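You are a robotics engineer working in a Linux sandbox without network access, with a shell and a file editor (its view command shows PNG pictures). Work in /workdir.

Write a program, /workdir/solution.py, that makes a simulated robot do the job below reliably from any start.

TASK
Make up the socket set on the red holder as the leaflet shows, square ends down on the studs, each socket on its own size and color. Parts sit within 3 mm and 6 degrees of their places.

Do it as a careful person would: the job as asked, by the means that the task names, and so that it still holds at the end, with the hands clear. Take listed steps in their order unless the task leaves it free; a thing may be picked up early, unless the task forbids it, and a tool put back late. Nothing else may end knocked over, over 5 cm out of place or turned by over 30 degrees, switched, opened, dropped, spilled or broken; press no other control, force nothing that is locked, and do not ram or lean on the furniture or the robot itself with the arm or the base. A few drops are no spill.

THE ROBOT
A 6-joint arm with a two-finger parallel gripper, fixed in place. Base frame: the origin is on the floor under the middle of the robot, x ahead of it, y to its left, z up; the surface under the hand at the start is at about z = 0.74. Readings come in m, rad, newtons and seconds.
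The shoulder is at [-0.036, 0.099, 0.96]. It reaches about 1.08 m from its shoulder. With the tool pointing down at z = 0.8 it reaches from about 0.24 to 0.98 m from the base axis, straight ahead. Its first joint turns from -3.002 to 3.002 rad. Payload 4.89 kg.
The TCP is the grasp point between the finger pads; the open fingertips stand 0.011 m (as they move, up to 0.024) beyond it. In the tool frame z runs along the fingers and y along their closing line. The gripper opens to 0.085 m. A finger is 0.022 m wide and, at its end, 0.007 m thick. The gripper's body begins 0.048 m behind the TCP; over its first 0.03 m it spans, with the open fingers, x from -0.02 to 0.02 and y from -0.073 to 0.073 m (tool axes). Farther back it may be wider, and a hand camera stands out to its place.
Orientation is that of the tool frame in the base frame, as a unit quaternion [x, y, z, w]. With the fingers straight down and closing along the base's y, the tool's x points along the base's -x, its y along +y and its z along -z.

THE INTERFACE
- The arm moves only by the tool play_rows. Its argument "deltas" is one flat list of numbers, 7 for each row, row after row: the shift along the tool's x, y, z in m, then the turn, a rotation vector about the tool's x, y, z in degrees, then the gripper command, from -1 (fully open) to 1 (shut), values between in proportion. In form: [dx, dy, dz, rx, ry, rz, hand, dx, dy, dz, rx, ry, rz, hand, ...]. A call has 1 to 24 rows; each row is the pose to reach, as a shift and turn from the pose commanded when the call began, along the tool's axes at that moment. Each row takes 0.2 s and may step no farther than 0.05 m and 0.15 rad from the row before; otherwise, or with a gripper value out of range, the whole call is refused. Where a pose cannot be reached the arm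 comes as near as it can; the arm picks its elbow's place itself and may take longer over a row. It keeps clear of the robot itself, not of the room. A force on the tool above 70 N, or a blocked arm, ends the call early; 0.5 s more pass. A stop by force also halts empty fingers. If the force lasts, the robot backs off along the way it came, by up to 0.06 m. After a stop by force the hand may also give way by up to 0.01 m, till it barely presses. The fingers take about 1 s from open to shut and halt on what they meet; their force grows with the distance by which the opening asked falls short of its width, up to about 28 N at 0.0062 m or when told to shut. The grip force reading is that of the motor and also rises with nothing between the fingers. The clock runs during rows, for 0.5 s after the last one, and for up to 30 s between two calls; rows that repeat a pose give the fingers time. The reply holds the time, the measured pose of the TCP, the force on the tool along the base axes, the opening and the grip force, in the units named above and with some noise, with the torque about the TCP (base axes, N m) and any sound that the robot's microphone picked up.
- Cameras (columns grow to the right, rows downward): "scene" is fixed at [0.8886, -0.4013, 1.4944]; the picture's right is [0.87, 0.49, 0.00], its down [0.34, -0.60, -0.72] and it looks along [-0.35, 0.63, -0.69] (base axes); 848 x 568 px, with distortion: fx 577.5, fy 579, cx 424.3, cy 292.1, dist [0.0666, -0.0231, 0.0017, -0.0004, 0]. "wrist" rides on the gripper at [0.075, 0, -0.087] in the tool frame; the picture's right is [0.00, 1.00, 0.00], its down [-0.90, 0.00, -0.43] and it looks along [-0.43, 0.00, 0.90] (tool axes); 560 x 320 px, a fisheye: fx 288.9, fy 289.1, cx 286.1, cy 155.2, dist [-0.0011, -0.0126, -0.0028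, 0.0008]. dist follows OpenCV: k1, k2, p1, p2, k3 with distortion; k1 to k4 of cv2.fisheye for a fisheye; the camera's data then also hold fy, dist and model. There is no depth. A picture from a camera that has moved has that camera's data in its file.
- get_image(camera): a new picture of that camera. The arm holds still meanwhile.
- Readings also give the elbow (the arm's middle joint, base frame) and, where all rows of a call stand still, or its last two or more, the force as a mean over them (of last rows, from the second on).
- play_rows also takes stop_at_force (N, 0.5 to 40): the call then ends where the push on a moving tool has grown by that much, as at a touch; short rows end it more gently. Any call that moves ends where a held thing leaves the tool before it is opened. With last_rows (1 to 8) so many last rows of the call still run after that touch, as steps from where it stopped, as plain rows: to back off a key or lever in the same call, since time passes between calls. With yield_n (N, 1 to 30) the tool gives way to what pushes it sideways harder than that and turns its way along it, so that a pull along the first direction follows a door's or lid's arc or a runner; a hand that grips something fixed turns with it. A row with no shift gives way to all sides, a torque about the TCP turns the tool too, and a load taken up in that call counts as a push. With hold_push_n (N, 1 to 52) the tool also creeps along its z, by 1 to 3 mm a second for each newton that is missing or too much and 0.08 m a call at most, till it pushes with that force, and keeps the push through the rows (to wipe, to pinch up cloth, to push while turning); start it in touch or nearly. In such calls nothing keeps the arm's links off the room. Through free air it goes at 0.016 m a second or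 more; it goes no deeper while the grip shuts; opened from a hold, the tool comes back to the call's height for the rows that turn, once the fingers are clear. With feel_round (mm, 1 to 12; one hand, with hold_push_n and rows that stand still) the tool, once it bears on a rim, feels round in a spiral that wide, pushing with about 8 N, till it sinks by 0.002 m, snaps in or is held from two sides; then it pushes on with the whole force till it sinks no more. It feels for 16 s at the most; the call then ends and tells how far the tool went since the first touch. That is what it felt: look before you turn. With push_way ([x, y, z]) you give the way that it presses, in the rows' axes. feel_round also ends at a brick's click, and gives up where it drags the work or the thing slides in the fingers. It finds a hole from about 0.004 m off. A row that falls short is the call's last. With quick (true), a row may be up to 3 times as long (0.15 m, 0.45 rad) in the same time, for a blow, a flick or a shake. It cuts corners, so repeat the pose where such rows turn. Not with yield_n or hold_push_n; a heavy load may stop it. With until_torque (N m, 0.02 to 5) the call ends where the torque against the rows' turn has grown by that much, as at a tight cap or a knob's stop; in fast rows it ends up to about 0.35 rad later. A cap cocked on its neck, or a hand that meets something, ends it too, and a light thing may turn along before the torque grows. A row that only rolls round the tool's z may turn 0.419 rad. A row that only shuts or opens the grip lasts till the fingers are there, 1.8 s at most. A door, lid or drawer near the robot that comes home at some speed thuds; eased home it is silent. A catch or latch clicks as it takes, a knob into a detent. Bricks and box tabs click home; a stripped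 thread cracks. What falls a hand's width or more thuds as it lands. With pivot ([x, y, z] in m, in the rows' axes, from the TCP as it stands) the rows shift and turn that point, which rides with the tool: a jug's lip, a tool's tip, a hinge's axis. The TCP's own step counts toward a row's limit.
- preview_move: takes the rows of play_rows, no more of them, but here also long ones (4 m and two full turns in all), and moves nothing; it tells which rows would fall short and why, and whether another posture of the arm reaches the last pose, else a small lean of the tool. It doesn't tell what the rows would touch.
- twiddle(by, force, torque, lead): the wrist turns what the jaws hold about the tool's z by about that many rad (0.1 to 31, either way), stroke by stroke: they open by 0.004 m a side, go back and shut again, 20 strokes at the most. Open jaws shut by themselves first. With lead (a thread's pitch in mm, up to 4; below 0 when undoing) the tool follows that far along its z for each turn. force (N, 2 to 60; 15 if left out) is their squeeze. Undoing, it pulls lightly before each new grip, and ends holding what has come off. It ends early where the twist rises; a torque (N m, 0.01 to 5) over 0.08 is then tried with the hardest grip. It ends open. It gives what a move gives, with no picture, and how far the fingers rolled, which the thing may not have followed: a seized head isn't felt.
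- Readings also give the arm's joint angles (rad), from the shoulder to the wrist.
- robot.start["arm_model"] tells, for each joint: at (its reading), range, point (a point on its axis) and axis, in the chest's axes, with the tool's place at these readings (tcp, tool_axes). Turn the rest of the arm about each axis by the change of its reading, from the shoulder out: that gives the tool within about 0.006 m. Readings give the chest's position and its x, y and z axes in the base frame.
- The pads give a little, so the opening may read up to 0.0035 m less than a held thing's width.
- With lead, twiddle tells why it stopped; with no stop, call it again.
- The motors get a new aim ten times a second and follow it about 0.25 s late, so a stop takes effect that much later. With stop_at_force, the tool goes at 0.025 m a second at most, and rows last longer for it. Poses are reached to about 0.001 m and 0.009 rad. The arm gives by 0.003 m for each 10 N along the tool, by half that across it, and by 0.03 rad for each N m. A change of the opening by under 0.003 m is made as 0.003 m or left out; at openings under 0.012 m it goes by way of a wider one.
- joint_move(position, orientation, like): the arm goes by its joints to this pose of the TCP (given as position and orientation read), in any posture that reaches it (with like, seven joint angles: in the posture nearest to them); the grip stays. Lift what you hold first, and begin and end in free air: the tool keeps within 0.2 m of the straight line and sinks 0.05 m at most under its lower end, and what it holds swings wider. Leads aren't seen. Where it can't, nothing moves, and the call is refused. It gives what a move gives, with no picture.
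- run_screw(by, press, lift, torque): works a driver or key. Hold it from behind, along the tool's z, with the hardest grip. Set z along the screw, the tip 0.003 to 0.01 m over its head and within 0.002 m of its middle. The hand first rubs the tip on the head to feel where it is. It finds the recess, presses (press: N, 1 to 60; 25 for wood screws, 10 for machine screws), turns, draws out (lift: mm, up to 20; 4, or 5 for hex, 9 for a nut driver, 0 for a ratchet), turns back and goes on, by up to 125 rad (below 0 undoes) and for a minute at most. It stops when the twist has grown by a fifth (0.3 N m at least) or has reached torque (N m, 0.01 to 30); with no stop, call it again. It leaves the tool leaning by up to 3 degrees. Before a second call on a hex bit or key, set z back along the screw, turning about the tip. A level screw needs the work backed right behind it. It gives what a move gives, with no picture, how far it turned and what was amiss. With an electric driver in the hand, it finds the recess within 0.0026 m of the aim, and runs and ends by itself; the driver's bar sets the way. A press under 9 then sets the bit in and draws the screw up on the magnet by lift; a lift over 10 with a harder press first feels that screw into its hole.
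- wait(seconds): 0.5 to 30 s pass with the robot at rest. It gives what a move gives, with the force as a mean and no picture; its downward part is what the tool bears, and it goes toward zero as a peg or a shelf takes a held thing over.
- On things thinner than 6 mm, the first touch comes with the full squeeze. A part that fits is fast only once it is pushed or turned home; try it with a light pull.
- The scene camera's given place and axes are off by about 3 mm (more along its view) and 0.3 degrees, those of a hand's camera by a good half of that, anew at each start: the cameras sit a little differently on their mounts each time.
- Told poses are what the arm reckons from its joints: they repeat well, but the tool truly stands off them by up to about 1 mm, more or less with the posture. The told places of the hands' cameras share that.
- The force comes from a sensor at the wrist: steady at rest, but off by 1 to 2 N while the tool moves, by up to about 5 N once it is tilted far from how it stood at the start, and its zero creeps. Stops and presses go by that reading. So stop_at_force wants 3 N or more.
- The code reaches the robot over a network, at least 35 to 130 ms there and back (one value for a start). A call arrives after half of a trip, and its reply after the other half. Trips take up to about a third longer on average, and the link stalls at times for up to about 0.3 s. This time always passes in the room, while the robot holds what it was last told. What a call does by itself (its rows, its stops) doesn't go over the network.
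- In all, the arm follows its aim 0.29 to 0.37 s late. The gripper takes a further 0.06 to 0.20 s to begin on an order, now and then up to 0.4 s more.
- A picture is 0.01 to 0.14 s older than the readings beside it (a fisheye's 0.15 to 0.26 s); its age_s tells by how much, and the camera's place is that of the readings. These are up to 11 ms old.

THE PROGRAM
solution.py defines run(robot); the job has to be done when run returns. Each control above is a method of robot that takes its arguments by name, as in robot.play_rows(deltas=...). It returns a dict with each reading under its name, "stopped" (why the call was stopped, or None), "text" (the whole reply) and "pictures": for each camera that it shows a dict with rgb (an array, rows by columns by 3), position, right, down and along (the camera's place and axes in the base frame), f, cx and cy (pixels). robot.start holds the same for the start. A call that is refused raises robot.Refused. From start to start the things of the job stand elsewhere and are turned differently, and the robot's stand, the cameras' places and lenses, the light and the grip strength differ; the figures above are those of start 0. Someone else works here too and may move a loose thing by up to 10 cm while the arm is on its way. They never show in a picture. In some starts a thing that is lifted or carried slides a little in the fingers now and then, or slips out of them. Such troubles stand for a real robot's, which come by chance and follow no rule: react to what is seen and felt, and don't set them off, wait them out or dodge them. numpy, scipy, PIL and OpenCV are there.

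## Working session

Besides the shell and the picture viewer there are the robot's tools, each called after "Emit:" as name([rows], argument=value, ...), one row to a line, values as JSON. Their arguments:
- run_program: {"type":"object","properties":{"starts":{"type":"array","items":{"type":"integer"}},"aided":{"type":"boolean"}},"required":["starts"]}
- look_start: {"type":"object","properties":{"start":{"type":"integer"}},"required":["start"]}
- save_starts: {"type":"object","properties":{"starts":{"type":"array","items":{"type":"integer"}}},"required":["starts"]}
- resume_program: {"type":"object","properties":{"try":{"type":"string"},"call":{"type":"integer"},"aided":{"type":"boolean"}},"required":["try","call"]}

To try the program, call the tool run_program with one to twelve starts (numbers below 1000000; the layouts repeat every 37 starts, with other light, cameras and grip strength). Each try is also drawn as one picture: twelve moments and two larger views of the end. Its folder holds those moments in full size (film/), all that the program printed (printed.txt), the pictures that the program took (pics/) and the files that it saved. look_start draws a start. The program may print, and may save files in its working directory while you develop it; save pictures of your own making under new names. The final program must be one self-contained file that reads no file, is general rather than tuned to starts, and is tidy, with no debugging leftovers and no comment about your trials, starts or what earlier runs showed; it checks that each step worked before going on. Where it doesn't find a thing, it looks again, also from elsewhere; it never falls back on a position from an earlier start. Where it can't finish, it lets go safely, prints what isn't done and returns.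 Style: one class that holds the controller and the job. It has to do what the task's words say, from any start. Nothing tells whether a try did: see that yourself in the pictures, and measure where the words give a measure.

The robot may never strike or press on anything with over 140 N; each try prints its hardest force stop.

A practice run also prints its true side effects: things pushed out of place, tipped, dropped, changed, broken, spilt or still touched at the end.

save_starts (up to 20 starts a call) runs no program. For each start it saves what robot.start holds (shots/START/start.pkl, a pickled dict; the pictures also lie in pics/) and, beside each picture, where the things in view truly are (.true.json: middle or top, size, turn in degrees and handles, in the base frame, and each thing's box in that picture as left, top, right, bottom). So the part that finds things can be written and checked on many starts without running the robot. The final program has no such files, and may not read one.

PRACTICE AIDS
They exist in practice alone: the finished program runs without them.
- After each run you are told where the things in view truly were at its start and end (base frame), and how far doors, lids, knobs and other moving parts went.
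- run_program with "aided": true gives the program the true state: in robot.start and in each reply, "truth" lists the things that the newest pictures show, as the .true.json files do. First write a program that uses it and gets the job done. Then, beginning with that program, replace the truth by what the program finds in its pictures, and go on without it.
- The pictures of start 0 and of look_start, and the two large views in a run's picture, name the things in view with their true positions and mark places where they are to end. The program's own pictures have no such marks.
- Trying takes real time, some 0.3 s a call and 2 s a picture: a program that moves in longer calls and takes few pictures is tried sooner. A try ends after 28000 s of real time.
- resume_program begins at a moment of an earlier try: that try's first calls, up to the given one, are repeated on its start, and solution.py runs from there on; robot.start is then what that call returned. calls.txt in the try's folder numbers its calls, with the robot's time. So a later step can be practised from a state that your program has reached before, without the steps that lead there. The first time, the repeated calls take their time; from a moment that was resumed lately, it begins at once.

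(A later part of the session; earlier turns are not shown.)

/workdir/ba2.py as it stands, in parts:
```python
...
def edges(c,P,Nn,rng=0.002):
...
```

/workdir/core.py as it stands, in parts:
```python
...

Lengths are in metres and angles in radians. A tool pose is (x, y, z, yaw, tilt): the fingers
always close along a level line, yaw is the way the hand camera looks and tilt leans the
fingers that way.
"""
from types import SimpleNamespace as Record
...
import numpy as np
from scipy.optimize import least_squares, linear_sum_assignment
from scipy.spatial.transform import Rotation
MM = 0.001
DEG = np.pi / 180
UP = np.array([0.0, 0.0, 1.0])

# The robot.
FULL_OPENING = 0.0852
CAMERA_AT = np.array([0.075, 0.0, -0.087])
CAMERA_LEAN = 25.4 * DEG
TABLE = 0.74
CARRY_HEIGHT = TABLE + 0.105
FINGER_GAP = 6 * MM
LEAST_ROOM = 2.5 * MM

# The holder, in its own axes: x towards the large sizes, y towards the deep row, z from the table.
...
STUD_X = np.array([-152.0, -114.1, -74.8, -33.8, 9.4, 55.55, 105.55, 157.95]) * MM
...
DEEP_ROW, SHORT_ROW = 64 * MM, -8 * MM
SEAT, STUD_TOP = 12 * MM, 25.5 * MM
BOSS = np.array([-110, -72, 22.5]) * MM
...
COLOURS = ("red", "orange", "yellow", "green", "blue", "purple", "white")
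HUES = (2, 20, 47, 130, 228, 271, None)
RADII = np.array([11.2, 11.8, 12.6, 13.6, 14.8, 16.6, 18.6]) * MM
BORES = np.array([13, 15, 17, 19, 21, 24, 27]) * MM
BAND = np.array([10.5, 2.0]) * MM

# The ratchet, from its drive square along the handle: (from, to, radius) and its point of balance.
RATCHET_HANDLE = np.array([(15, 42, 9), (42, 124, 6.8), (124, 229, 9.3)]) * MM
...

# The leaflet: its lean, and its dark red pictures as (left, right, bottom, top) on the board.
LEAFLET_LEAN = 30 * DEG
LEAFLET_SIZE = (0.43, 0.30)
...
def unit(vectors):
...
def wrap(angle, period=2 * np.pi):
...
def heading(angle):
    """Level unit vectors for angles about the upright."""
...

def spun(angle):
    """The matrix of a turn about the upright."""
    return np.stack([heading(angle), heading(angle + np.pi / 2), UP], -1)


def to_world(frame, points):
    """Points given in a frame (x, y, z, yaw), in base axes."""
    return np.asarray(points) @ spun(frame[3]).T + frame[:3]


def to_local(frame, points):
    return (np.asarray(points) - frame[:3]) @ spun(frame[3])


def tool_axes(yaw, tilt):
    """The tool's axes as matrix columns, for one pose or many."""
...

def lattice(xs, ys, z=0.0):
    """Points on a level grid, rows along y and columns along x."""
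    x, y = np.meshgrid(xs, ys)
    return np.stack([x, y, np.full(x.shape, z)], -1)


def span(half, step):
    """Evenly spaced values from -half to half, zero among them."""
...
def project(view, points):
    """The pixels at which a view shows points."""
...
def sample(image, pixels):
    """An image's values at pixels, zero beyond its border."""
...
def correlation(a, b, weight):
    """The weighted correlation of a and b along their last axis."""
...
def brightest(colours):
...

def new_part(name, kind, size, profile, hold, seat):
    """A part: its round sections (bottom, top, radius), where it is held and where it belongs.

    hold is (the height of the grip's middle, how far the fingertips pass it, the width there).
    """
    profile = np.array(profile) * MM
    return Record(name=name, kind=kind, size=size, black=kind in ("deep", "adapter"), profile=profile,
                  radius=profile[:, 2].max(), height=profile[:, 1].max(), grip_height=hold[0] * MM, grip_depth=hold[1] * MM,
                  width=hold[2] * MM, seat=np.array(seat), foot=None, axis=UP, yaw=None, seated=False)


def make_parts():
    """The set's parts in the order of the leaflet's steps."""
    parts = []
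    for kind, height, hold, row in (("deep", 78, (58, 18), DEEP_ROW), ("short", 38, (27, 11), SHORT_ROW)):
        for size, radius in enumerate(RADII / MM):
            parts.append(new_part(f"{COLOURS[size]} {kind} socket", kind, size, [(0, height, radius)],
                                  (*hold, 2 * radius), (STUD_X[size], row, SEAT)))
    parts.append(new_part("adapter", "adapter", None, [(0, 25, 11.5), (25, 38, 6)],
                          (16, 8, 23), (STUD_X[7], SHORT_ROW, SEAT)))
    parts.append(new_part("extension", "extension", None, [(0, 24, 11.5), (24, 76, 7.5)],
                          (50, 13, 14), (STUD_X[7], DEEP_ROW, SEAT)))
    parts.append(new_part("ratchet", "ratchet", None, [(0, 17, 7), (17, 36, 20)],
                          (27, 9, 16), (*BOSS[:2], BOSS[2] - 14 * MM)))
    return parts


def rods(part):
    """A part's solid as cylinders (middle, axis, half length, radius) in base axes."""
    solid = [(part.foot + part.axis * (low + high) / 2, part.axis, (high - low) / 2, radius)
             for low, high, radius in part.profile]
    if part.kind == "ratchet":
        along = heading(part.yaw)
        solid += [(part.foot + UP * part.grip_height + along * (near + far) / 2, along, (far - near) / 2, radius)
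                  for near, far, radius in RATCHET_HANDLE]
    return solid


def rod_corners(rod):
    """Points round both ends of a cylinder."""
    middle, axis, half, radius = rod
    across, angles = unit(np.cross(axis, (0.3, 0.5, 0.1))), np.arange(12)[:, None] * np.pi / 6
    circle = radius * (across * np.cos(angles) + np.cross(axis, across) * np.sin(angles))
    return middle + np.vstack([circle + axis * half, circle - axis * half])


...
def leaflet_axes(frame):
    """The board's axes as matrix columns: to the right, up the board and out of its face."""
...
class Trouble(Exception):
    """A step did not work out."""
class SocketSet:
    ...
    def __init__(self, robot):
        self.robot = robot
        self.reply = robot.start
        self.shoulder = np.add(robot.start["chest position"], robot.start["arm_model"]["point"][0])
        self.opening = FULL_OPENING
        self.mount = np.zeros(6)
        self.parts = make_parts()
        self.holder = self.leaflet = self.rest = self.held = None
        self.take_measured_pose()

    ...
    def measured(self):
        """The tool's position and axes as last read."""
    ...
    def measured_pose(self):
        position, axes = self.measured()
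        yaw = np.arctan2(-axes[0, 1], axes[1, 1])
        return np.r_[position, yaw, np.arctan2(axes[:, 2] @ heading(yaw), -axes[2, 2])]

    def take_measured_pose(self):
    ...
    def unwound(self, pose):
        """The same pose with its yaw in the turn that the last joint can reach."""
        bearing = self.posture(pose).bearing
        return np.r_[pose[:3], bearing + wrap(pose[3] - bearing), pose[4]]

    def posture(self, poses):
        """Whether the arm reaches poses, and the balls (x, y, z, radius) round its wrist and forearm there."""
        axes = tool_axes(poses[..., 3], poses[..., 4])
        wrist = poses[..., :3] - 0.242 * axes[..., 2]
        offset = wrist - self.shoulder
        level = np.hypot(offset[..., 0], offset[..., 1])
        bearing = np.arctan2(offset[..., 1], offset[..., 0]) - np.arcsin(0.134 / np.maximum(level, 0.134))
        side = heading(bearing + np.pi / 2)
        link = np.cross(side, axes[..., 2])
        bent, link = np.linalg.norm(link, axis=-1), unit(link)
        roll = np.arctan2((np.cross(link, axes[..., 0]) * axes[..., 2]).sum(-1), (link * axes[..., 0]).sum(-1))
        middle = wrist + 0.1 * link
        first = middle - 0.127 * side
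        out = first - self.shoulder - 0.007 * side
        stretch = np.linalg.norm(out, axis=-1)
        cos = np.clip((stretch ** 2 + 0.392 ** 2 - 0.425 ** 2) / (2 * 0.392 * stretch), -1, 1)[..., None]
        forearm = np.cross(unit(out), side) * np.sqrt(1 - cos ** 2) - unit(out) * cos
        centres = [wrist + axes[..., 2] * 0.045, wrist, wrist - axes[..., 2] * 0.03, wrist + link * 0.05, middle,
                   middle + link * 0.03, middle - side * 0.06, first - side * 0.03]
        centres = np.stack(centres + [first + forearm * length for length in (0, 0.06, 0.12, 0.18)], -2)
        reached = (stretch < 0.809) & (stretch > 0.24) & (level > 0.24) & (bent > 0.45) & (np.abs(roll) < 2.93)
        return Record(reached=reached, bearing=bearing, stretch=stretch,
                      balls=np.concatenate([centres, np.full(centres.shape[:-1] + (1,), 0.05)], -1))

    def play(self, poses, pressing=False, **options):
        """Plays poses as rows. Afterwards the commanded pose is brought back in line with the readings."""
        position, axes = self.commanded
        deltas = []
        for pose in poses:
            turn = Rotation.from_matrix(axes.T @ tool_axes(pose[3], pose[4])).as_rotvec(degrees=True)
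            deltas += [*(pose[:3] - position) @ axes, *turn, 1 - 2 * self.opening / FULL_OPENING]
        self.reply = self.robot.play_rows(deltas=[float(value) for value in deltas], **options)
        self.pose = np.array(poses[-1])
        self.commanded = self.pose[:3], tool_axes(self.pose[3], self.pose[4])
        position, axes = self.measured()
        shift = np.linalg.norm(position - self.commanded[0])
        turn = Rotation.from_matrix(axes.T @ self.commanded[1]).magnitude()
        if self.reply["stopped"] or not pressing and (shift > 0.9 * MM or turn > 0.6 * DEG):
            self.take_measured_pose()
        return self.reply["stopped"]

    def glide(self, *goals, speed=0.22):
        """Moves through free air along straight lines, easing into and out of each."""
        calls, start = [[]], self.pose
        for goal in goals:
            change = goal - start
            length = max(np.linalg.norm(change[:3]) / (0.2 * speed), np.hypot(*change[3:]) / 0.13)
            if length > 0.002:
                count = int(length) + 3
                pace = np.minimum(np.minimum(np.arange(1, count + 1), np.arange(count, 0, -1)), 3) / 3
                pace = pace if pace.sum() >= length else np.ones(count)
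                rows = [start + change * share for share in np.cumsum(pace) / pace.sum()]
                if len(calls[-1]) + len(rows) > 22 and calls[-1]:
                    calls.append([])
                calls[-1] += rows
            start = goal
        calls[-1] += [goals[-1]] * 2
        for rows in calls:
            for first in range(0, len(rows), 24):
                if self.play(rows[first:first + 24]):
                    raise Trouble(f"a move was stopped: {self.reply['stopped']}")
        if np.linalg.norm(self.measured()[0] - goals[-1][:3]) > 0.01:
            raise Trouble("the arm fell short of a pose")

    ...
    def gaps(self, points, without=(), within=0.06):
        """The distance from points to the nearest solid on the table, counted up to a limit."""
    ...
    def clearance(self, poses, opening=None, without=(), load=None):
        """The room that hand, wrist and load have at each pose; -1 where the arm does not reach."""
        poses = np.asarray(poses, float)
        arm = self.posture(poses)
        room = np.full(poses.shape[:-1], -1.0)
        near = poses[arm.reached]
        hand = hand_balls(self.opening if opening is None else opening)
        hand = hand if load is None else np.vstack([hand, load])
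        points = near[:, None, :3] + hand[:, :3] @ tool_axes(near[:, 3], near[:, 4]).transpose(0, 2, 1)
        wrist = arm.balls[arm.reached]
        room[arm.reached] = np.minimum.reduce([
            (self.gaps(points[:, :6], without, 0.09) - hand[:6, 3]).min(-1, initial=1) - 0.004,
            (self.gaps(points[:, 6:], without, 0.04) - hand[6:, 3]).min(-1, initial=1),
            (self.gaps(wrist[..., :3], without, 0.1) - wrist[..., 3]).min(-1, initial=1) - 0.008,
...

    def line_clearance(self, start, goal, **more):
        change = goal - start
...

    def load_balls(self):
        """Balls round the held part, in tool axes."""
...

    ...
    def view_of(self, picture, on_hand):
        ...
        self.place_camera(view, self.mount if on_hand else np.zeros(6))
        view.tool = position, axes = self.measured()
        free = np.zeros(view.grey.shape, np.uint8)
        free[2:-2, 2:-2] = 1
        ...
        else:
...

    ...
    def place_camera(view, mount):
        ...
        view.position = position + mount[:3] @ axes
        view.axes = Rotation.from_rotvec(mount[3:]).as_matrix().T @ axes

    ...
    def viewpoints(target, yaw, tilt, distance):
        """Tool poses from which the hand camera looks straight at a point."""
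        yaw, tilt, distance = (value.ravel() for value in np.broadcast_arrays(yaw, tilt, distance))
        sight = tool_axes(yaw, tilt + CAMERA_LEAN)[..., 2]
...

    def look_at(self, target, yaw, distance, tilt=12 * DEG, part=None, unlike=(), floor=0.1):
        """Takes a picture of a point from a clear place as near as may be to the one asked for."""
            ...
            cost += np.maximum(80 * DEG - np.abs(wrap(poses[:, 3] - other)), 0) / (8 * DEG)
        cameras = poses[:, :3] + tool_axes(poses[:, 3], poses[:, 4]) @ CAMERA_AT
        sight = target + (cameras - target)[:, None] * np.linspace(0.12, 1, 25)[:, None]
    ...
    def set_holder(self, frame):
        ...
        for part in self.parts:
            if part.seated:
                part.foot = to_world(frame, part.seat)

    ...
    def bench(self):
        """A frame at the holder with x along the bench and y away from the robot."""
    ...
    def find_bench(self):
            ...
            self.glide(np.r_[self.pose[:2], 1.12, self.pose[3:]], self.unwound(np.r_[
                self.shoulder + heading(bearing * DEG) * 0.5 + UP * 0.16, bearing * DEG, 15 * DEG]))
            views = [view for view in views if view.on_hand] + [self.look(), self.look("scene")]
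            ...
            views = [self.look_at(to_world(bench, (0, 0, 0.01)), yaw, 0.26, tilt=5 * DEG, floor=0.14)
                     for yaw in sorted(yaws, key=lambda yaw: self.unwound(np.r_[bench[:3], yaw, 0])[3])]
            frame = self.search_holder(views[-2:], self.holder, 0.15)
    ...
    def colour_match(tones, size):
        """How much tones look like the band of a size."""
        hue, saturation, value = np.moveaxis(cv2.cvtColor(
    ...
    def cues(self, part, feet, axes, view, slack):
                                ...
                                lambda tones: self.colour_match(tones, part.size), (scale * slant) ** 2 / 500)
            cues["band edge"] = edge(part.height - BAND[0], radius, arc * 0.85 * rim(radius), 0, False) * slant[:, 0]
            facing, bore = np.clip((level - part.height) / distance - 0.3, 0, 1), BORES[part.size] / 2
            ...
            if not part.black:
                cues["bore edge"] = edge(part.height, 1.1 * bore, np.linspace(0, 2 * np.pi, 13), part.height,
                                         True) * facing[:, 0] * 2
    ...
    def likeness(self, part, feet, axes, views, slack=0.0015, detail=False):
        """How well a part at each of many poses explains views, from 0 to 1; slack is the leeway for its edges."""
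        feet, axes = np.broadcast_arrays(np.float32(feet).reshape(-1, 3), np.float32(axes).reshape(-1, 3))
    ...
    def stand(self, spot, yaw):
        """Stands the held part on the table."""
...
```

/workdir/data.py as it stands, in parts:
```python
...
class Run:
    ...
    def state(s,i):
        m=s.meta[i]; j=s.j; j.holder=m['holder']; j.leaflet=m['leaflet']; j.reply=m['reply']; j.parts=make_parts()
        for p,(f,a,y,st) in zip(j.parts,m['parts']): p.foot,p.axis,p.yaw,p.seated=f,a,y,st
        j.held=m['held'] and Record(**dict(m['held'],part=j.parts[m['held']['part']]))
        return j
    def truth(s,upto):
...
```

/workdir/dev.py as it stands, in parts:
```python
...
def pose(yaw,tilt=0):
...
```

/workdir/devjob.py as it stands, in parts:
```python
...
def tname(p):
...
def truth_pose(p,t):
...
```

View /workdir/v/a.png

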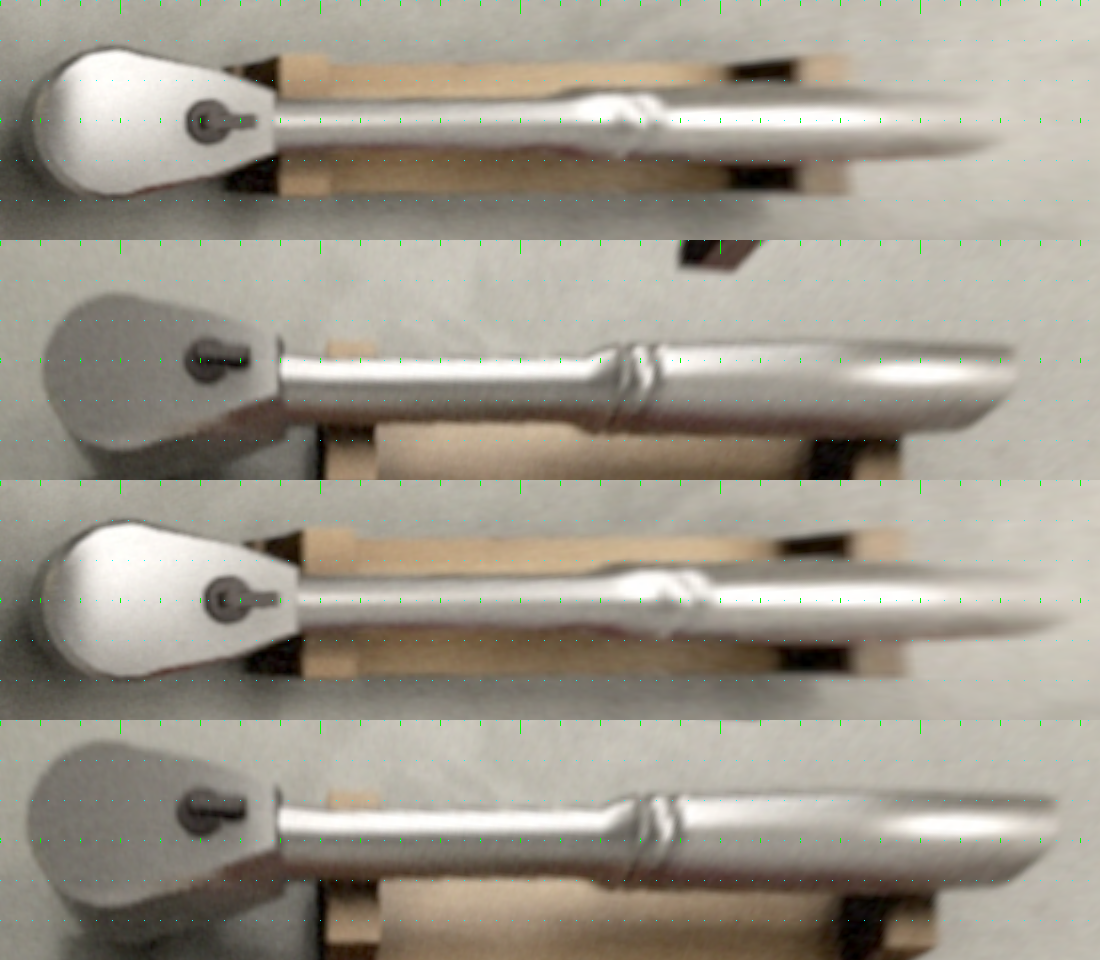

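```bash
cd /workdir && cp -r src src_old1 && python - <<'E'
s=open('src/00_head.py').read()
s=s.replace('''Lengths are in metres and angles in radians. A tool pose is (x, y, z, yaw, tilt): the fingers
always close along a level line, yaw is the way the hand camera looks and tilt leans the
fingers that way.
''','''Lengths are in metres and angles in radians. A tool pose is (x, y, z, yaw, tilt, roll): yaw is
the way the hand camera looks, tilt leans the fingers that way and roll slopes their closing line.
A part's pose is its foot (the middle of its square end) and its turn (its axes as matrix columns,
z away from the square end, x along a flat of the square and along the ratchet's handle).
''')
s=s.replace("from scipy.optimize import least_squares, linear_sum_assignment","from scipy.optimize import least_squares")
s=s.replace('''UP = np.array([0.0, 0.0, 1.0])
''','''UP = np.array([0.0, 0.0, 1.0])
RISE = np.array([0.0, 0.0, 1.0, 0.0, 0.0, 0.0])
''')
s=s.replace('''CARRY_HEIGHT = TABLE + 0.105
FINGER_GAP = 6 * MM
LEAST_ROOM = 2.5 * MM
''','''CARRY_HEIGHT = TABLE + 0.046
FINGER_GAP = 5 * MM
LEAST_ROOM = 2.5 * MM
STEEPEST = 62 * DEG

# Likenesses of a part: below GONE it is not there, above PRESENT it is, and UNSEEN tells nothing.
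GONE, UNSEEN, PRESENT = 0.38, 0.45, 0.6
''')
a=s.index("# The ratchet, from its drive"); b=s.index("# The leaflet: its lean")
s=s[:a]+'''# The ratchet in its own axes: the handle's sections (from, to, radius) and height, half the head's
# outline with its lower and upper face, the lever (x, radius) and the point of balance.
HANDLE = np.array([(42, 120, 6.8), (134, 229, 9.2)]) * MM
HANDLE_HEIGHT = 26.3 * MM
HEAD = np.array([(-19.3, 0), (-17.8, 7.4), (-13.6, 13.6), (-7.4, 17.8), (0, 19.3), (5.5, 18.5), (14.5, 15.8),
                 (23.5, 13.1), (32.5, 10.4), (41.5, 7.7)]) * MM
HEAD_FACES = np.array([17, 32.5]) * MM
LEVER = np.array([22.7, 5.3]) * MM
BALANCE = 82 * MM

'''+s[b:]
a=s.index("def spun(angle)"); b=s.index("def to_world")
s=s[:a]+'''def bearing_of(vectors):
    return np.arctan2(vectors[..., 1], vectors[..., 0])


def spun(angle):
    """The matrices of turns about the upright."""
    return np.stack([heading(angle), heading(angle + np.pi / 2), UP + 0 * heading(angle)], -1)


def turned(rotation_vectors):
    return Rotation.from_rotvec(rotation_vectors).as_matrix()


def least_turn(start, goal):
    """The matrix of the smallest turn that takes one direction to another."""
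    normal = np.cross(start, goal)
    return turned(unit(normal) * np.arctan2(np.linalg.norm(normal), start @ goal))


'''+s[b:]
a=s.index("def to_local"); b=s.index("def lattice")
s=s[:a]+'''def tool_axes(angles):
    """The tool's axes as matrix columns, for one (yaw, tilt, roll) or many."""
    yaw, tilt, roll = np.moveaxis(np.asarray(angles, float), -1, 0)
    ahead, left = heading(yaw), heading(yaw + np.pi / 2)
    side = left * np.cos(roll)[..., None] + UP * np.sin(roll)[..., None]
    up, cos, sin = np.cross(ahead, side), np.cos(tilt)[..., None], np.sin(tilt)[..., None]
    return np.stack([-ahead * cos - up * sin, side, ahead * sin - up * cos], -1)


def tool_angles(axes):
    return np.array([bearing_of(axes[:, 1]) - np.pi / 2, np.arctan2(-axes[2, 0], -axes[2, 2]),
                     np.arcsin(np.clip(axes[2, 1], -1, 1))])


def way_out(poses):
    """The change of pose that draws open fingers up and off what is between them, for each metre."""
    poses = np.asarray(poses)
    up = np.cross(heading(poses[..., 3]), tool_axes(poses[..., 3:])[..., 1])
    return np.concatenate([up, 0 * up], -1)


'''+s[b:]
open('src/00_head.py','w').write(s)

s=open('src/10_body.py').read()
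a=s.index("def new_part("); b=s.index("def rod_corners")
s=s[:a]+'''def new_part(name, kind, size, profile, hold, seat):
    """A part: its round sections (bottom, top, radius), where it is held and where it belongs.

    hold is (the height of the grip's middle, how far the fingertips pass it, the width there).
    """
    profile = np.array(profile) * MM
    height = profile[-1, 1]
    part = Record(name=name, kind=kind, size=size, black=kind in ("deep", "adapter"), profile=profile,
                  radius=profile[:, 2].max(), height=height, length=height, middle=UP * height / 2,
                  grip_height=hold[0] * MM, grip_depth=hold[1] * MM, width=hold[2] * MM, seat=np.array(seat),
                  foot=None, turn=np.eye(3), seated=False, last_place=None, searches=0, misses=0, felt=[])
    if kind == "ratchet":
        part.length = HANDLE[-1, 1] - HEAD[0, 0]
        part.middle = np.array([HANDLE[-1, 1] - part.length / 2, 0, HANDLE_HEIGHT])
    return part


def make_parts():
    """The set's parts, step by step of the leaflet."""
    def sockets(kind, height, hold, row):
        return [new_part(f"{COLOURS[size]} {kind} socket", kind, size, [(0, height, radius)],
                         (*hold, 2 * radius), (STUD_X[size], row, SEAT)) for size, radius in enumerate(RADII / MM)]

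    return [sockets("deep", 78, (58, 18), DEEP_ROW), sockets("short", 38, (27, 11), SHORT_ROW)[::-1],
            [new_part("adapter", "adapter", None, [(0, 25, 11.5), (25, 38, 6)], (16, 8, 23),
                      (STUD_X[7], SHORT_ROW, SEAT)),
             new_part("extension", "extension", None, [(0, 24, 11.5), (24, 76, 7.5)], (50, 13, 14),
                      (STUD_X[7], DEEP_ROW, SEAT))],
            [new_part("ratchet", "ratchet", None, [(0, 17, 7), (17, 35, 20)], (HANDLE_HEIGHT / MM, 9, 16),
                      (*BOSS[:2], BOSS[2] - 13.5 * MM))]]


def imagined(part, foot, turn):
    """A copy of a part in another pose."""
    return Record(**{**vars(part), "foot": foot, "turn": turn})


def middle_of(part):
    return part.foot + part.turn @ part.middle


def is_upright(part):
    return part.turn[2, 2] > np.cos(4 * DEG)


def poses_along(part, middles, ways, roll=0.0):
    """The feet and turns of a part whose length runs some ways through some middles."""
    left = heading(bearing_of(ways) + np.pi / 2)
    if part.kind == "ratchet":
        left = left * np.cos(roll) + np.cross(ways, left) * np.sin(roll)
        turns = np.stack([ways, left, np.cross(ways, left)], -1)
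    else:
        turns = np.stack([np.cross(left, ways), left, ways], -1)
    return middles - turns @ part.middle, turns


def rods(part):
    """A part's solid as cylinders (middle, axis, half length, radius) in base axes."""
    along, axis = part.turn[:, 0], part.turn[:, 2]
    solid = [(part.foot + axis * (low + high) / 2, axis, (high - low) / 2, radius)
             for low, high, radius in part.profile]
    if part.kind == "ratchet":
        solid += [(part.foot + axis * HANDLE_HEIGHT + along * (near + far) / 2, along, (far - near) / 2, radius)
                  for near, far, radius in ((0.015, HANDLE[0, 0], 0.012), (HANDLE[0, 0], HANDLE[1, 0], 0.008), HANDLE[1])]
    return solid


def heights_of(part):
    """The heights of a part's lowest and highest point."""
    heights = np.vstack([rod_corners(rod) for rod in rods(part)])[:, 2]
    return heights.min(), heights.max()


'''+s[b:]
open('src/10_body.py','w').write(s)

s=open('src/20_motion.py').read()
s=s.replace('''        self.parts = make_parts()
''','''        self.steps = make_parts()
        self.parts = sum(self.steps, [])
''')
s=s.replace("self.holder = self.leaflet = self.rest = self.held = None","self.holder = self.leaflet = self.rest = self.table = self.held = None")
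s=s.replace('''        yaw = np.arctan2(-axes[0, 1], axes[1, 1])
        return np.r_[position, yaw, np.arctan2(axes[:, 2] @ heading(yaw), -axes[2, 2])]
''','''        return np.r_[position, tool_angles(axes)]
''')
s=s.replace("bearing + wrap(pose[3] - bearing), pose[4]]","bearing + wrap(pose[3] - bearing), pose[4:]]")
s=s.replace("tool_axes(poses[..., 3], poses[..., 4])","tool_axes(poses[..., 3:])").replace("tool_axes(pose[3], pose[4])","tool_axes(pose[3:])").replace("tool_axes(self.pose[3], self.pose[4])","tool_axes(self.pose[3:])").replace("tool_axes(near[:, 3], near[:, 4])","tool_axes(near[:, 3:])")
s=s.replace("np.hypot(*change[3:])","np.abs(change[3:]).sum()")
s=s.replace("np.arctan2(offset[..., 1], offset[..., 0])","bearing_of(offset)")
a=s.index("    def load_balls(self)")
s=s[:a]+'''    def carried(self):
        """The held part where it is now."""
        position, axes = self.measured()
        return imagined(self.held.part, position + axes @ self.held.foot, axes @ self.held.turn)

    def load_balls(self):
        """Balls round the held part, in tool axes."""
        return np.array([(*middle + axis * along, radius)
                         for middle, axis, half, radius in rods(imagined(self.held.part, self.held.foot, self.held.turn))
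                         for along in np.linspace(-1, 1, 2 + int(half / 0.004)) * max(half - radius / 4, 0)])

    def ways(self, start, goal):
        """Ways from one pose to another as lists of poses, the low and short ones first."""
        aside = np.r_[heading(bearing_of(goal - start) + np.pi / 2), 0, 0, 0]
        ways = []
        for rise in (0, 0.015, 0.03, 0.045, 0.06, 0.08, 0.1, 0.15, 0.2, 0.26):
            first, last = (np.r_[pose[:2], max(start[2], goal[2]) + rise, pose[3:]] for pose in (start, goal))
            ways.append((rise, [first, last]))
            for share in (0.3, 0.5, 0.7) if self.held and rise < 0.05 else ():
                for swerve in (-0.09, -0.06, -0.03, 0.03, 0.06, 0.09):
                    via = first + (last - first) * share + aside * swerve
                    if self.on_table(via[None])[0]:
                        ways.append((rise + abs(swerve) / 4, [first, via, last]))
            for pull in (0.05, 0.1, 0.17, 0.25):
                inner = [pose + pull * unit(np.r_[self.shoulder[:2] - pose[:2], 0, 0, 0, 0]) for pose in (first, last)]
                ways += [(rise + pull + 0.03, [first, *inner, last]), (rise + pull + 0.04, inner)]
        return [way for _, way in sorted(ways, key=lambda option: option[0])]

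    def travel(self, goal):
        """Goes to a pose by the lowest way that is clear."""
        goal, start = self.unwound(np.asarray(goal, float)), self.pose
        more = {"load": self.load_balls()} if self.held else {}
        ends = self.clearance([start, goal], **more)
        need = np.clip(ends.min() - 0.001, 0.002, 0.012)
        for way in [[]] + self.ways(start, goal):
            way = [start, *way, goal]
            for leg, (first, last) in enumerate(zip(way[:-1], way[1:])):
                room = self.line_clearance(first, last, **more)
                if leg == 0 and len(way) > 2 and ends[0] < need:
                    room = room[np.argmax(room >= need):]
                if room.min() < need:
                    break
            else:
                return self.glide(*way[1:], speed=0.14 if self.held else 0.22)
        raise Trouble("there is no clear way for the arm")
'''
s=s.replace('''    def line_clearance(self''','''    def on_table(self, points, margin=0.0):
        """Whether points lie over the stretch of table on which things were seen to stand."""
        return np.array([cv2.pointPolygonTest(self.table, (float(point[0]), float(point[1])), True) > margin
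                         for point in points])

    def line_clearance(self''')
open('src/20_motion.py','w').write(s)

s=open('src/30_views.py').read()
a=s.index("        yaw, tilt, distance = (value.ravel()"); b=s.index("    def look_at")
s=s[:a]+'''        angles = np.column_stack([yaw.ravel(), tilt.ravel(), np.zeros(yaw.size)])
        sight = tool_axes(angles + (0, CAMERA_LEAN, 0))[..., 2]
        return np.hstack([target - sight * distance.reshape(-1, 1) - tool_axes(angles) @ CAMERA_AT, angles])

'''+s[b:]
s=s.replace("tool_axes(poses[:, 3], poses[:, 4])","tool_axes(poses[:, 3:])").replace("Rotation.from_rotvec(mount[3:]).as_matrix().T","turned(mount[3:]).T")
s=s.replace("        view.tool = position, axes = self.measured()\n","        position, axes = self.measured()\n")
open('src/30_views.py','w').write(s)
s=open('src/40_holder.py').read()
s=s.replace("bearing * DEG, 15 * DEG]","bearing * DEG, 15 * DEG, 0]").replace("np.r_[bench[:3], yaw, 0]","np.r_[bench[:3], yaw, 0, 0]")
s=s.replace('''            if part.seated:
                part.foot = to_world(frame, part.seat)''','''            if part.seated:
                part.foot, part.turn = to_world(frame, part.seat), spun(frame[3])''')
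open('src/40_holder.py','w').write(s)
E
cat > src/15_cues.py <<'E'


def darkness(tones):
    return np.clip((0.22 - brightest(tones)) / 0.1, 0, 1)


def metal_match(tones):
    return np.clip((tones.min(-1) / (brightest(tones) + 1e-3) - 0.15) / 0.25, 0, 1) * (1 - darkness(tones))


def colour_match(tones, size):
    """How much tones look like the band of a size."""
    hue, saturation, value = np.moveaxis(cv2.cvtColor(
        np.float32(tones).reshape(1, -1, 3), cv2.COLOR_RGB2HSV).reshape(tones.shape), -1, 0)
    if HUES[size] is None:
        return np.clip((0.3 - saturation) / 0.12, 0, 1) * np.clip((value - 0.25) / 0.2, 0, 1)
    slack = (7, 7, 12, 30, 16, 16)[size]
    return (np.clip(2 - np.abs(wrap(hue - HUES[size], 360)) / slack, 0, 1)
            * np.clip((saturation - 0.25) / 0.3, 0, 1) * np.clip((value - 0.08) / 0.08, 0, 1))


def sighted(view, points):
    """The pixels of points, whether nothing known hides them, and the pixels to a metre there."""
    pixels, offset = project(view, points), points - view.position
    distance = np.sqrt(np.einsum("...i,...i", offset, offset))
    return pixels, np.float32(sample(view.depth, pixels) > distance), view.focal[0] / distance


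def edge_cue(view, lines, within, slack, dark):
    """How sharply a view changes across lines of points that go round other points: (strength, weight).

    With dark, only a change from dark inside to light outside counts.
    """
    pixels, seen, scale = sighted(view, lines)
    run, middle = np.diff(pixels, axis=1), (pixels[:, 1:] + pixels[:, :-1]) / 2
    length = np.hypot(run[..., 0], run[..., 1]) + 1e-6
    step = run[..., ::-1] * (-1, 1) * (np.maximum(slack * scale[:, 1:], 1.1) / length)[..., None]
    step *= np.sign((step * (middle - project(view, within))).sum(-1, keepdims=True))
    inner, outer = sample(view.tones, middle - step), sample(view.tones, middle + step)
    weight = np.minimum(length, 8) * seen[:, 1:] * seen[:, :-1]
    change = np.maximum(brightest(outer) - brightest(inner), 0) if dark else brightest(np.abs(outer - inner))
    contrast, soft = change / (brightest(np.maximum(inner, outer)) + 0.15), 0.6 if dark else 0.15
    return np.array([(contrast / (contrast + soft) * (1 + soft) * weight).sum(1), weight.sum(1)])


def area_cue(view, points, measure, size):
    """How well a view's tones at groups of points suit a measure: (strength, weight)."""
    pixels, seen, scale = sighted(view, points)
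    weight = seen * scale * size
    return np.array([(measure(sample(view.tones, pixels)) * weight).mean(1), weight.mean(1)])


def cylinder_sight(view, bases, axes):
    """How a camera sees cylinders about many axes.

    wall gives points by height, radius and angle from the side facing the camera; rim gives the
    angle of the outline for a radius; cap gives the outline of an end that faces up or down the axis.
    """
    bases, axes = bases[:, None], axes[:, None]
    level = ((view.position - bases) * axes).sum(-1)
    toward = view.position - bases - level[..., None] * axes
    off_axis = np.linalg.norm(toward, axis=-1) + 1e-9
    toward = toward / off_axis[..., None]
    sideways = np.cross(axes, toward)

    def wall(height, radius=0.0, angle=0.0):
        height, angle = np.broadcast_arrays(height + 0 * level, angle + 0 * level)
        return bases + axes * height[..., None] + radius * (
            toward * np.cos(angle)[..., None] + sideways * np.sin(angle)[..., None])

    def rim(radius):
        return np.arccos(np.minimum(radius / off_axis, 0.99))

    def cap(height, radius, way):
        arc = np.linspace(-1, 1, 8)
        return wall(height, radius, np.where((level - height) * way > 0, np.pi + arc * (np.pi - rim(radius)),
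                                             arc * rim(radius)))

    return Record(wall=wall, rim=rim, cap=cap, steepness=lambda height: np.arctan2(level - height, off_axis))


def side_cues(view, sight, sections, slack, dark):
    """The cues of the two long sides of a row of cylinders."""
    return {name: sum(edge_cue(view, sight.wall(np.linspace(low + 0.002, high - 0.001, 3 + int((high - low) / 0.014)),
                                                radius, side * sight.rim(radius)),
                               sight.wall((low + high) / 2), slack, dark) for low, high, radius in sections)
            for name, side in (("left", 1), ("right", -1))}


def round_cues(part, feet, turns, view, slack):
    """What a view shows of a socket, the adapter or the extension at many poses."""
    sight = cylinder_sight(view, feet, turns[..., 2])
    cues = side_cues(view, sight, part.profile, slack, part.black)
    top = part.profile[0 if part.kind == "adapter" else -1]
    cues["ends"] = sum(edge_cue(view, sight.cap(height - way * 0.0005, radius - 0.0003, way),
                                sight.wall(height - way * 0.01), slack, part.black)
                       for height, radius, way in ((0, part.profile[0, 2], -1), (*top[1:], 1)))
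    low, high, radius = part.profile[np.diff(part.profile[:, :2]).argmax()]
    rim, slant = sight.rim(radius), np.cos(sight.steepness(part.height / 2))
    heights = low + np.repeat([0.15, 0.4, 0.65], 3) * (min(high, part.height - 0.005) - low)
    cues["body"] = area_cue(view, sight.wall(heights, radius, np.tile([-0.5, 0, 0.5], 3) * rim),
                            darkness if part.black else metal_match, (slant + 0.2 * part.black) / 40)
    if part.size is not None:
        arc, bore = np.linspace(-1, 1, 8) * rim, BORES[part.size] / 2
        facing = np.clip(np.sin(sight.steepness(part.height)) - 0.3, 0, 1)
        cues["band"] = area_cue(view, sight.wall(part.height - BAND.mean(), radius, 0.7 * arc),
                                lambda tones: colour_match(tones, part.size), slant ** 2 / 15)
        cues["band edge"] = edge_cue(view, sight.wall(part.height - BAND[0], radius, 0.85 * arc),
                                     sight.wall(0), slack, False) * slant[:, 0]
        cues["bore"] = area_cue(view, sight.wall(part.height, 0.6 * bore, np.arange(6) * np.pi / 3),
                                darkness, facing / 13)
        if not part.black:
            cues["bore edge"] = edge_cue(view, sight.wall(part.height, 1.1 * bore, np.linspace(0, 2 * np.pi, 13)),
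                                         sight.wall(part.height), slack, True) * facing[:, 0] * 2
    return cues


def ratchet_cues(feet, turns, view, slack):
    """What a view shows of the ratchet at many poses."""
    sight = cylinder_sight(view, feet + turns[..., 2] * HANDLE_HEIGHT, turns[..., 0])
    cues = side_cues(view, sight, HANDLE, slack, False)
    cues["end"] = edge_cue(view, sight.cap(*HANDLE[-1, 1:], 1), sight.wall(HANDLE[-1, 1] - 0.02), slack, False)
    camera = np.einsum("ni,nij->nj", view.position - feet, turns)

    def placed(xy, z):
        local = np.concatenate([xy + 0 * z[..., None], z[..., None] + 0 * xy[:, :1]], -1)
        return feet[:, None] + local @ turns.transpose(0, 2, 1)

    above = camera[:, 2:] > HEAD_FACES.mean()
    near, far = np.where(above, *HEAD_FACES[::-1]), np.where(above, *HEAD_FACES)
    for name, outline in (("head left", HEAD), ("head right", HEAD * (1, -1))):
        cues[name] = 0
        for arc in (outline[:3], outline[2:6], outline[5:]):
            outward = unit(np.cross(np.r_[arc[-1] - arc[0], 0], UP))[:2]
            outward *= np.sign(outward @ arc[1])
            facing = (camera[:, :2] - arc[1]) @ outward > 0
            for face, weight in ((near, 1), (far, facing)):
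                cues[name] += edge_cue(view, placed(arc, face), placed(np.zeros((1, 2)), face), slack, False) * weight
    circle = heading(np.linspace(0.5, 2 * np.pi - 0.5, 11))[:, :2] * LEVER[1] + (LEVER[0], 0)
    face = np.full((len(feet), 1), HEAD_FACES[1] + 0.0005)
    cues["lever"] = edge_cue(view, placed(circle, face), placed(np.array([(LEVER[0], 0)]), face), slack,
                             True) * np.clip(unit(camera)[:, 2] * 2 - 0.6, 0, 1)
    return cues


def likeness(part, feet, turns, views, slack=0.0015):
    """How well a part at each of many poses explains views, from 0 to 1; slack is the leeway for its edges."""
    feet = np.reshape(feet, (-1, 3))
    turns, totals = np.broadcast_to(turns, (len(feet), 3, 3)), {"left": np.zeros((2, len(feet)))}
    for view in views:
        offset = feet + turns @ part.middle - view.position
        distance = np.linalg.norm(offset, axis=1)
        shown = np.flatnonzero((offset @ view.axes[2] > 0.45 * distance) & (distance < 0.6))
        for first in range(0, len(shown), 1000):
            some = shown[first:first + 1000]
            cues = (ratchet_cues(feet[some], turns[some], view, slack) if part.kind == "ratchet"
                    else round_cues(part, feet[some], turns[some], view, slack))
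            for name, cue in cues.items():
                totals.setdefault(name, np.zeros((2, len(feet))))[:, some] += cue
    terms = np.array([(strength + 6 * UNSEEN) / (weight + 6) for strength, weight in totals.values()])
    likeness.terms = dict(zip(totals, terms))
    return np.exp(np.average(np.log(0.04 + terms), 0, [2.5 if name == "band" else 1 for name in totals])) - 0.04


def polish(part, views, shifts, turns=(), reach=0.005):
    """A copy of a part in the best pose near its own, shifted along and turned about given directions."""
    shifts, turns = np.reshape(shifts, (-1, 3)), np.reshape(turns, (-1, 3))
    count = len(shifts) + len(turns)
    trials = np.random.default_rng(0).normal(size=(12 * count ** 2 + 8, count))
    trials = np.vstack([np.zeros(count), trials, -trials])
    arms = np.full((len(turns), 1), part.length / 2.5)
    if part.kind == "ratchet":
        arms[np.abs(turns @ part.turn[:, 0]) > 0.9] = 0.02
    middle, turn, spread = middle_of(part), part.turn, reach * 0.7
    while spread > 0.00025:
        moves, twists = trials[:, :len(shifts)] @ shifts * spread, trials[:, len(shifts):] @ (turns / arms) * spread
        tried = turned(twists) @ turn
        scores = likeness(part, middle + moves - tried @ part.middle, tried, views, max(spread * 0.8, 0.0009))
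        best = np.argsort(-scores)[:max(len(trials) // 12, 3)]
        middle, turn = middle + moves[best].mean(0), turned(twists[best].mean(0)) @ turn
        spread *= 0.6 if count < 3 else 0.75
    found = imagined(part, middle - turn @ part.middle, turn)
    found.score = likeness(part, found.foot, turn, views)[0]
    return found


def hunch(part, middles, ways, views):
    """A quick and rough likeness of a part whose length runs some ways through some middles."""
    total, weights = np.zeros((2, len(middles)))
    for view in views:
        light = cv2.GaussianBlur(np.log(view.tones.mean(-1) + 0.1), (0, 0), 1)
        busy = np.hypot(cv2.Sobel(light, cv2.CV_32F, 1, 0), cv2.Sobel(light, cv2.CV_32F, 0, 1))
        layer = darkness(view.tones) if part.black else np.minimum(2 * busy, 1) * (0.2 + 0.8 * metal_match(view.tones))
        layer = cv2.GaussianBlur(np.float32(layer), (0, 0), 3)
        layers = [(layer, along) for along in np.linspace(-0.35, 0.35, 3 + int(part.length / 0.08)) * part.length]
        if part.size is not None and HUES[part.size] is not None:
            band = cv2.GaussianBlur(np.float32(colour_match(view.tones, part.size)), (0, 0), 1)
            layers.append((cv2.dilate(band, np.ones((25, 25))), part.length / 2 - BAND.mean()))
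        shown = np.flatnonzero(np.linalg.norm(middles - view.position, axis=1) < 0.55)
        for layer, along in layers if len(shown) else ():
            pixels, seen, scale = sighted(view, middles[shown] + ways[shown] * along)
            weight = seen * (scale / 1450) ** 2
            total[shown] += weight * np.log(0.05 + sample(layer, pixels))
            weights[shown] += weight
    return (total - 1) / (weights + 0.4)


def read_yaw(part, views):
    """The yaw of an upright socket's square: a deep one's by its two labels, a short one's by its hexagon."""
    angles, yaws = np.arange(360) * DEG, np.arange(180) * DEG
    fit = 0
    for view in views:
        if part.kind == "deep":
            points = part.foot + heading(angles)[:, None] * part.radius + UP * (
                part.height - np.linspace(0.013, 0.0205, 6))[:, None]
            pixels, seen, _ = sighted(view, points)
            ink = sample(view.tones, pixels).min(-1).max(-1)
            facing = heading(angles) @ unit((view.position - part.foot) * (1, 1, 0))
            weight = seen.min(-1) * np.clip((facing - 0.3) / 0.3, 0, 1)
            ink = np.minimum(ink / (np.percentile(ink[facing > 0.4], 70) + 0.02), 1)
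            pattern = np.clip(0.5 + (0.0135 - np.abs(wrap(angles - yaws[:, None], np.pi)) * part.radius) / 0.002, 0, 1)
            fit = fit - ((ink - 0.15 - 0.7 * pattern) ** 2 * weight).sum(-1)
        else:
            radii = np.linspace(0.99, 1.12, 4) * BORES[part.size] / 2
            pixels, seen, _ = sighted(view, part.foot + UP * part.height + heading(angles)[:, None] * radii[:, None])
            ink = np.log(brightest(sample(view.tones, pixels)) + 0.15).mean(-1)
            fit = fit - correlation(ink, np.cos(6 * (angles - yaws[:, None])), seen.min(-1))
    return yaws[fit.argmax()]
E
cat > src/45_score.py <<'E'

    # ---- Finding the parts ----

    def prepare(self, views, without=()):
        """Adds to views their colours relative to the table's, and the depth of the known solids in them."""
        shapes = [rod_corners(rod) for part in self.placed(without) for rod in rods(part)]
        strip = lattice((0, 0.1), np.linspace(0, 1, 6)).reshape(-1, 3)
        shapes += [self.leaflet[:3] + (strip + (left, 0, 0)) * (*LEAFLET_SIZE, 0) @ leaflet_axes(self.leaflet).T
                   for left in np.linspace(-0.5, 0.4, 10)]
        shapes.sort(key=lambda corners: corners[:, 2].max())
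        for view in views:
            if not hasattr(view, "tones"):
                pixels = project(view, to_world(self.bench(), lattice(span(0.5, 0.01), span(0.2, 0.01))))
                rgb = sample(view.rgb, pixels)[sample(view.free, pixels) > 0.99]
                plain = rgb[(np.ptp(rgb, axis=1) < 0.3 * rgb.mean(1)) & (rgb.mean(1) > 35)]
                table = np.median(plain if len(plain) > 30 else view.rgb[view.free > 0], 0)
                view.tones = cv2.GaussianBlur(view.rgb / np.float32(table), (0, 0), 0.6)
            view.depth = np.full(view.free.shape, 9, np.float32)
            distances = [np.linalg.norm(corners - view.position, axis=1).mean() for corners in shapes]
            for index in np.argsort(distances)[::-1]:
                if (unit(shapes[index] - view.position) @ view.axes[2]).min() > 0.2:
                    hull = cv2.convexHull(np.round(project(view, shapes[index])).astype(np.int32))
                    cv2.fillConvexPoly(view.depth, hull, distances[index])
            view.depth *= view.free
        return views

    def resting_places(self, part, centre, reach, fallen):
        """Groups of (middles, ways) in which a part could stand, or else lie, within reach of a point."""
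        ratchet = part.kind == "ratchet"
        radius, step = (HANDLE[-1, 2], 0.006) if ratchet else (part.radius, 0.004)
        ground = to_world(np.r_[centre[:2], self.holder[2], self.bench()[3]],
                          lattice(span(reach[0], step), span(reach[1], step)))
        floor = np.full(ground.shape[:2], 1.0, np.float32)
        for level in np.arange(0, 0.055 if fallen else 0.001, 0.0025):
            unknown = floor == 1
            free = self.gaps(ground[unknown] + UP * (radius + level), [part], radius) > radius - 0.002
            floor[unknown] = np.where(free, level, 1)
        standing = (ground + UP * (floor[..., None] + part.length / 2))[floor < 0.03]
        groups = [] if ratchet else [(standing, way + 0 * standing) for way in (UP, -UP)[:1 + fallen]]
        if not (fallen or ratchet):
            return groups
        along = np.linspace(-1, 1, 3 + int(part.length / 0.015)) * (part.length - radius) / 2
        slopes = np.array([0, 1, -1, 2, -2, 3, -3, 4, -4] if fallen else [0]) * min(0.011 / part.length, 0.25)
        cells, middles, ways = np.indices(floor.shape)[::-1].transpose(1, 2, 0)[floor < 1], [], []
        for yaw in np.arange(0, 360, 4 if ratchet else 10 if part.length > 0.05 else 15) * DEG:
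            floors = 1 - sample(1 - floor, cells[:, None] + np.round(along[:, None] * heading(yaw)[:2] / step))
            if ratchet:
                floors[:, 0] += 0.01
            needs = (floors[:, None] - slopes[:, None] * along).max(-1)
            height, slope = needs.min(-1), slopes[needs.argmin(-1)]
            rests = height < 0.06
            height = height + radius if fallen else 0 * height + 0.004 + HANDLE_HEIGHT
            middles.append((ground[floor < 1] + UP * height[:, None])[rests])
            ways.append(unit(heading(yaw + self.bench()[3]) + UP * slope[rests, None]))
        return groups + [(np.vstack(middles), np.vstack(ways))]

    def refine(self, part, views, reach=0.004):
        """A copy of a part in the pose near its own that views suggest, with its likeness as its score."""
        level = abs(part.turn[2, 2]) > 0.9999
        if part.kind == "ratchet":
            if level and abs(part.foot[2] - self.holder[2] - 0.004) < 0.0005:
                return polish(part, views, np.eye(3)[:2], UP, reach)
            return polish(part, views, np.eye(3), part.turn.T, reach)
        if level:
            on_table = heights_of(part)[0] < self.holder[2] + 0.001
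            return polish(part, views, np.eye(3)[:2 if on_table else 3], (), reach)
        return polish(part, views, np.eye(3), part.turn.T[:2], reach)

    def candidates(self, part, views, centre, reach, fallen):
        """Copies of a part in the poses that views suggest near a point, the likeliest first."""
        found = []
        self.prepare(views, [part])
        for middles, ways in self.resting_places(part, centre, reach, fallen):
            if not len(middles):
                continue
            lying = abs(ways[0, 2]) < 0.99
            best = np.argsort(-hunch(part, middles, ways, views))[:16000 if lying and fallen else 4000]
            middles, ways = middles[best], ways[best]
            scores = likeness(part, *poses_along(part, middles, ways), views, 0.004 if lying else 0.003)
            for _ in range(5 if lying else 2):
                index = scores.argmax()
                rolls = np.arange(0, 360 if fallen and part.kind == "ratchet" else 1, 15) * DEG
                feet, turns = zip(*(poses_along(part, middles[index], ways[index], roll) for roll in rolls))
                roll = likeness(part, feet, turns, views, 0.003).argmax()
                found.append(self.refine(imagined(part, feet[roll], turns[roll]), views, 0.006 if lying else 0.003))
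                scores[(np.linalg.norm(middles - middles[index], axis=1) < 0.012) & (ways @ ways[index] > 0.8)] = 0
        return sorted(found, key=lambda copy: -copy.score)
E
cat > t_conv.py <<'E'
s=open('data.py').read()
s=s.replace("j.parts=make_parts()","j.steps=make_parts(); j.parts=sum(j.steps,[])")
s=s.replace('''        for p,(f,a,y,st) in zip(j.parts,m['parts']): p.foot,p.axis,p.yaw,p.seated=f,a,y,st
        j.held=m['held'] and Record(**dict(m['held'],part=j.parts[m['held']['part']]))
''','''        if len(m['parts'][0])==4:
            old=j.parts[:7]+j.parts[7:14][::-1]+j.parts[14:]
            for p,(f,a,y,st) in zip(old,m['parts']): p.foot,p.turn,p.seated=f,(spun(y or 0) if a[2]>0.999 else poses_along(p,a,a)[1]),st
            h=m['held']; j.held=h and Record(part=old[h['part']],foot=h['foot'],turn=tool_axes((0,h['tilt'],0)).T@spun(h['spin']))
            return j
        for p,(f,t,st) in zip(j.parts,m['parts']): p.foot,p.turn,p.seated=f,t,st
        j.rest=m['rest']
        j.held=m['held'] and Record(**dict(m['held'],part=j.parts[m['held']['part']]))
''')
open('data.py','w').write(s)
E
python t_conv.py; rm t_conv.py
cat > t_fit.py <<'E'
from data import *
import core,time,sys
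RUNS=['012','013_start1','013_start3','013_start6','013_start12']
def cases(runs=RUNS):
    for rn in runs:
        r=Run(rn)
        for k,p in enumerate(sum(make_parts(),[])):
            idx=[i for i,m in enumerate(r.meta) if m['stage']==p.name and not m['held']][:2]
            if len(idx)<2: continue
            T=r.truth(idx[1]); T0=r.truth(idx[0])
            if tname(p) not in T0 or T0[tname(p)]['centre']!=T[tname(p)]['centre']: continue
            f,_,yaw=truth_pose(p,T[tname(p)]); h=r.meta[12]['holder']
            j=r.state(idx[1]); p=j.parts[k]
            yield rn,j,p,j.prepare([r.view(i) for i in idx],[p]),np.r_[f[:2],h[2]+0.004*(k==16)],yaw,h[:2]-T['socket holder']['centre'][:2]
if __name__=='__main__':
    res={}
    for rn,j,p,views,f,yaw,off in cases():
        o=j.refine(imagined(p,f+(0.002,-0.002,0),spun(yaw+0.02)),views); g=o.foot; d=likeness.terms
        e=0
        if p.size is not None: e=wrap(read_yaw(o,views)-yaw,np.pi if p.kind=='deep' else np.pi/3)/DEG
        if p.kind=='ratchet': e=wrap(bearing_of(o.turn[:,0])-yaw)/DEG; o6=polish(o,views,np.eye(3),o.turn.T); print((o6.foot-o.foot)/MM,Rotation.from_matrix(o.turn.T@o6.turn).as_rotvec(degrees=True),o6.score)
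        if rn in sys.argv[1:] or p.size is None: print(rn[-7:],p.name[:12].ljust(12),np.round((g-f)[:2]/MM-off/MM,1),round(o.score,2),round(e,1),' '.join(f"{k[:2]}{k[-1]}{v[0]:.2f}" for k,v in d.items()))
        res.setdefault(p.kind,[]).append([*((g-f)[:2]/MM-off/MM),e,o.score,p.size or 0])
    for k,v in res.items(): v=np.array(v); print(k,len(v),'mean',v.mean(0).round(2),'sd',v.std(0).round(2),'min',v[:,3].min().round(2)); print([(s,np.round(v[v[:,4]==s,2]).astype(int).tolist()) for s in range(7)] if len(v)>9 else '')
E
python build.py; python t_fit.py
```

```text
012 adapter      [-0.3  0.3] 0.7 0 let0.54 rit0.62 ens0.80 boy0.88
012 extension    [-0.9  0.8] 0.76 0 let0.85 rit0.84 ens0.49 boy0.94
[0.34158192 0.73081846 1.92120207] [-0.73481164  2.10592037 -0.92929081] 0.6889785992962807
012 ratchet      [-1.9  1.6] 0.68 -0.0 let0.70 rit0.80 end0.47 het0.75 het0.71 ler0.69
_start1 adapter      [0.9 0.9] 0.68 0 let0.58 rit0.62 ens0.73 boy0.83
_start6 adapter      [ 0.4 -0.5] 0.78 0 let0.73 rit0.72 ens0.76 boy0.93
start12 adapter      [-0.4 -0.1] 0.75 0 let0.70 rit0.71 ens0.76 boy0.84
deep 34 mean [ 0.06 -0.    0.06  0.87  2.91] sd [0.47 0.38 1.94 0.02 1.96] min 0.81
[(0, [1, -1, -1, -2, -3]), (1, [1, 3, 1, 1, 4]), (2, [-2, 4, 1, 1, 3]), (3, [0, 0, 0, 1, 2]), (4, [-2, -2, 0, 3, -2]), (5, [0, -1, -2, 0, 1]), (6, [-4, 0, -1, -2])]
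short 27 mean [-0.14 -0.24 -0.07  0.8   3.11] sd [0.38 0.52 1.12 0.03 1.95] min 0.76
[(0, [0, -1, 0]), (1, [1, 2, 0, 2]), (2, [-2, 0, -2, 0]), (3, [-1, 0, -2, 0]), (4, [-1, 0, -1, 0]), (5, [1, 0, 0, -1]), (6, [1, -1, 1, 2])]
adapter 4 mean [0.17 0.14 0.   0.73 0.  ] sd [0.53 0.52 0.   0.04 0.  ] min 0.68

extension 1 mean [-0.88  0.83  0.    0.76  0.  ] sd [0. 0. 0. 0. 0.] min 0.76

ratchet 1 mean [-1.86  1.57 -0.    0.68  0.  ] sd [0. 0. 0. 0. 0.] min 0.68
```

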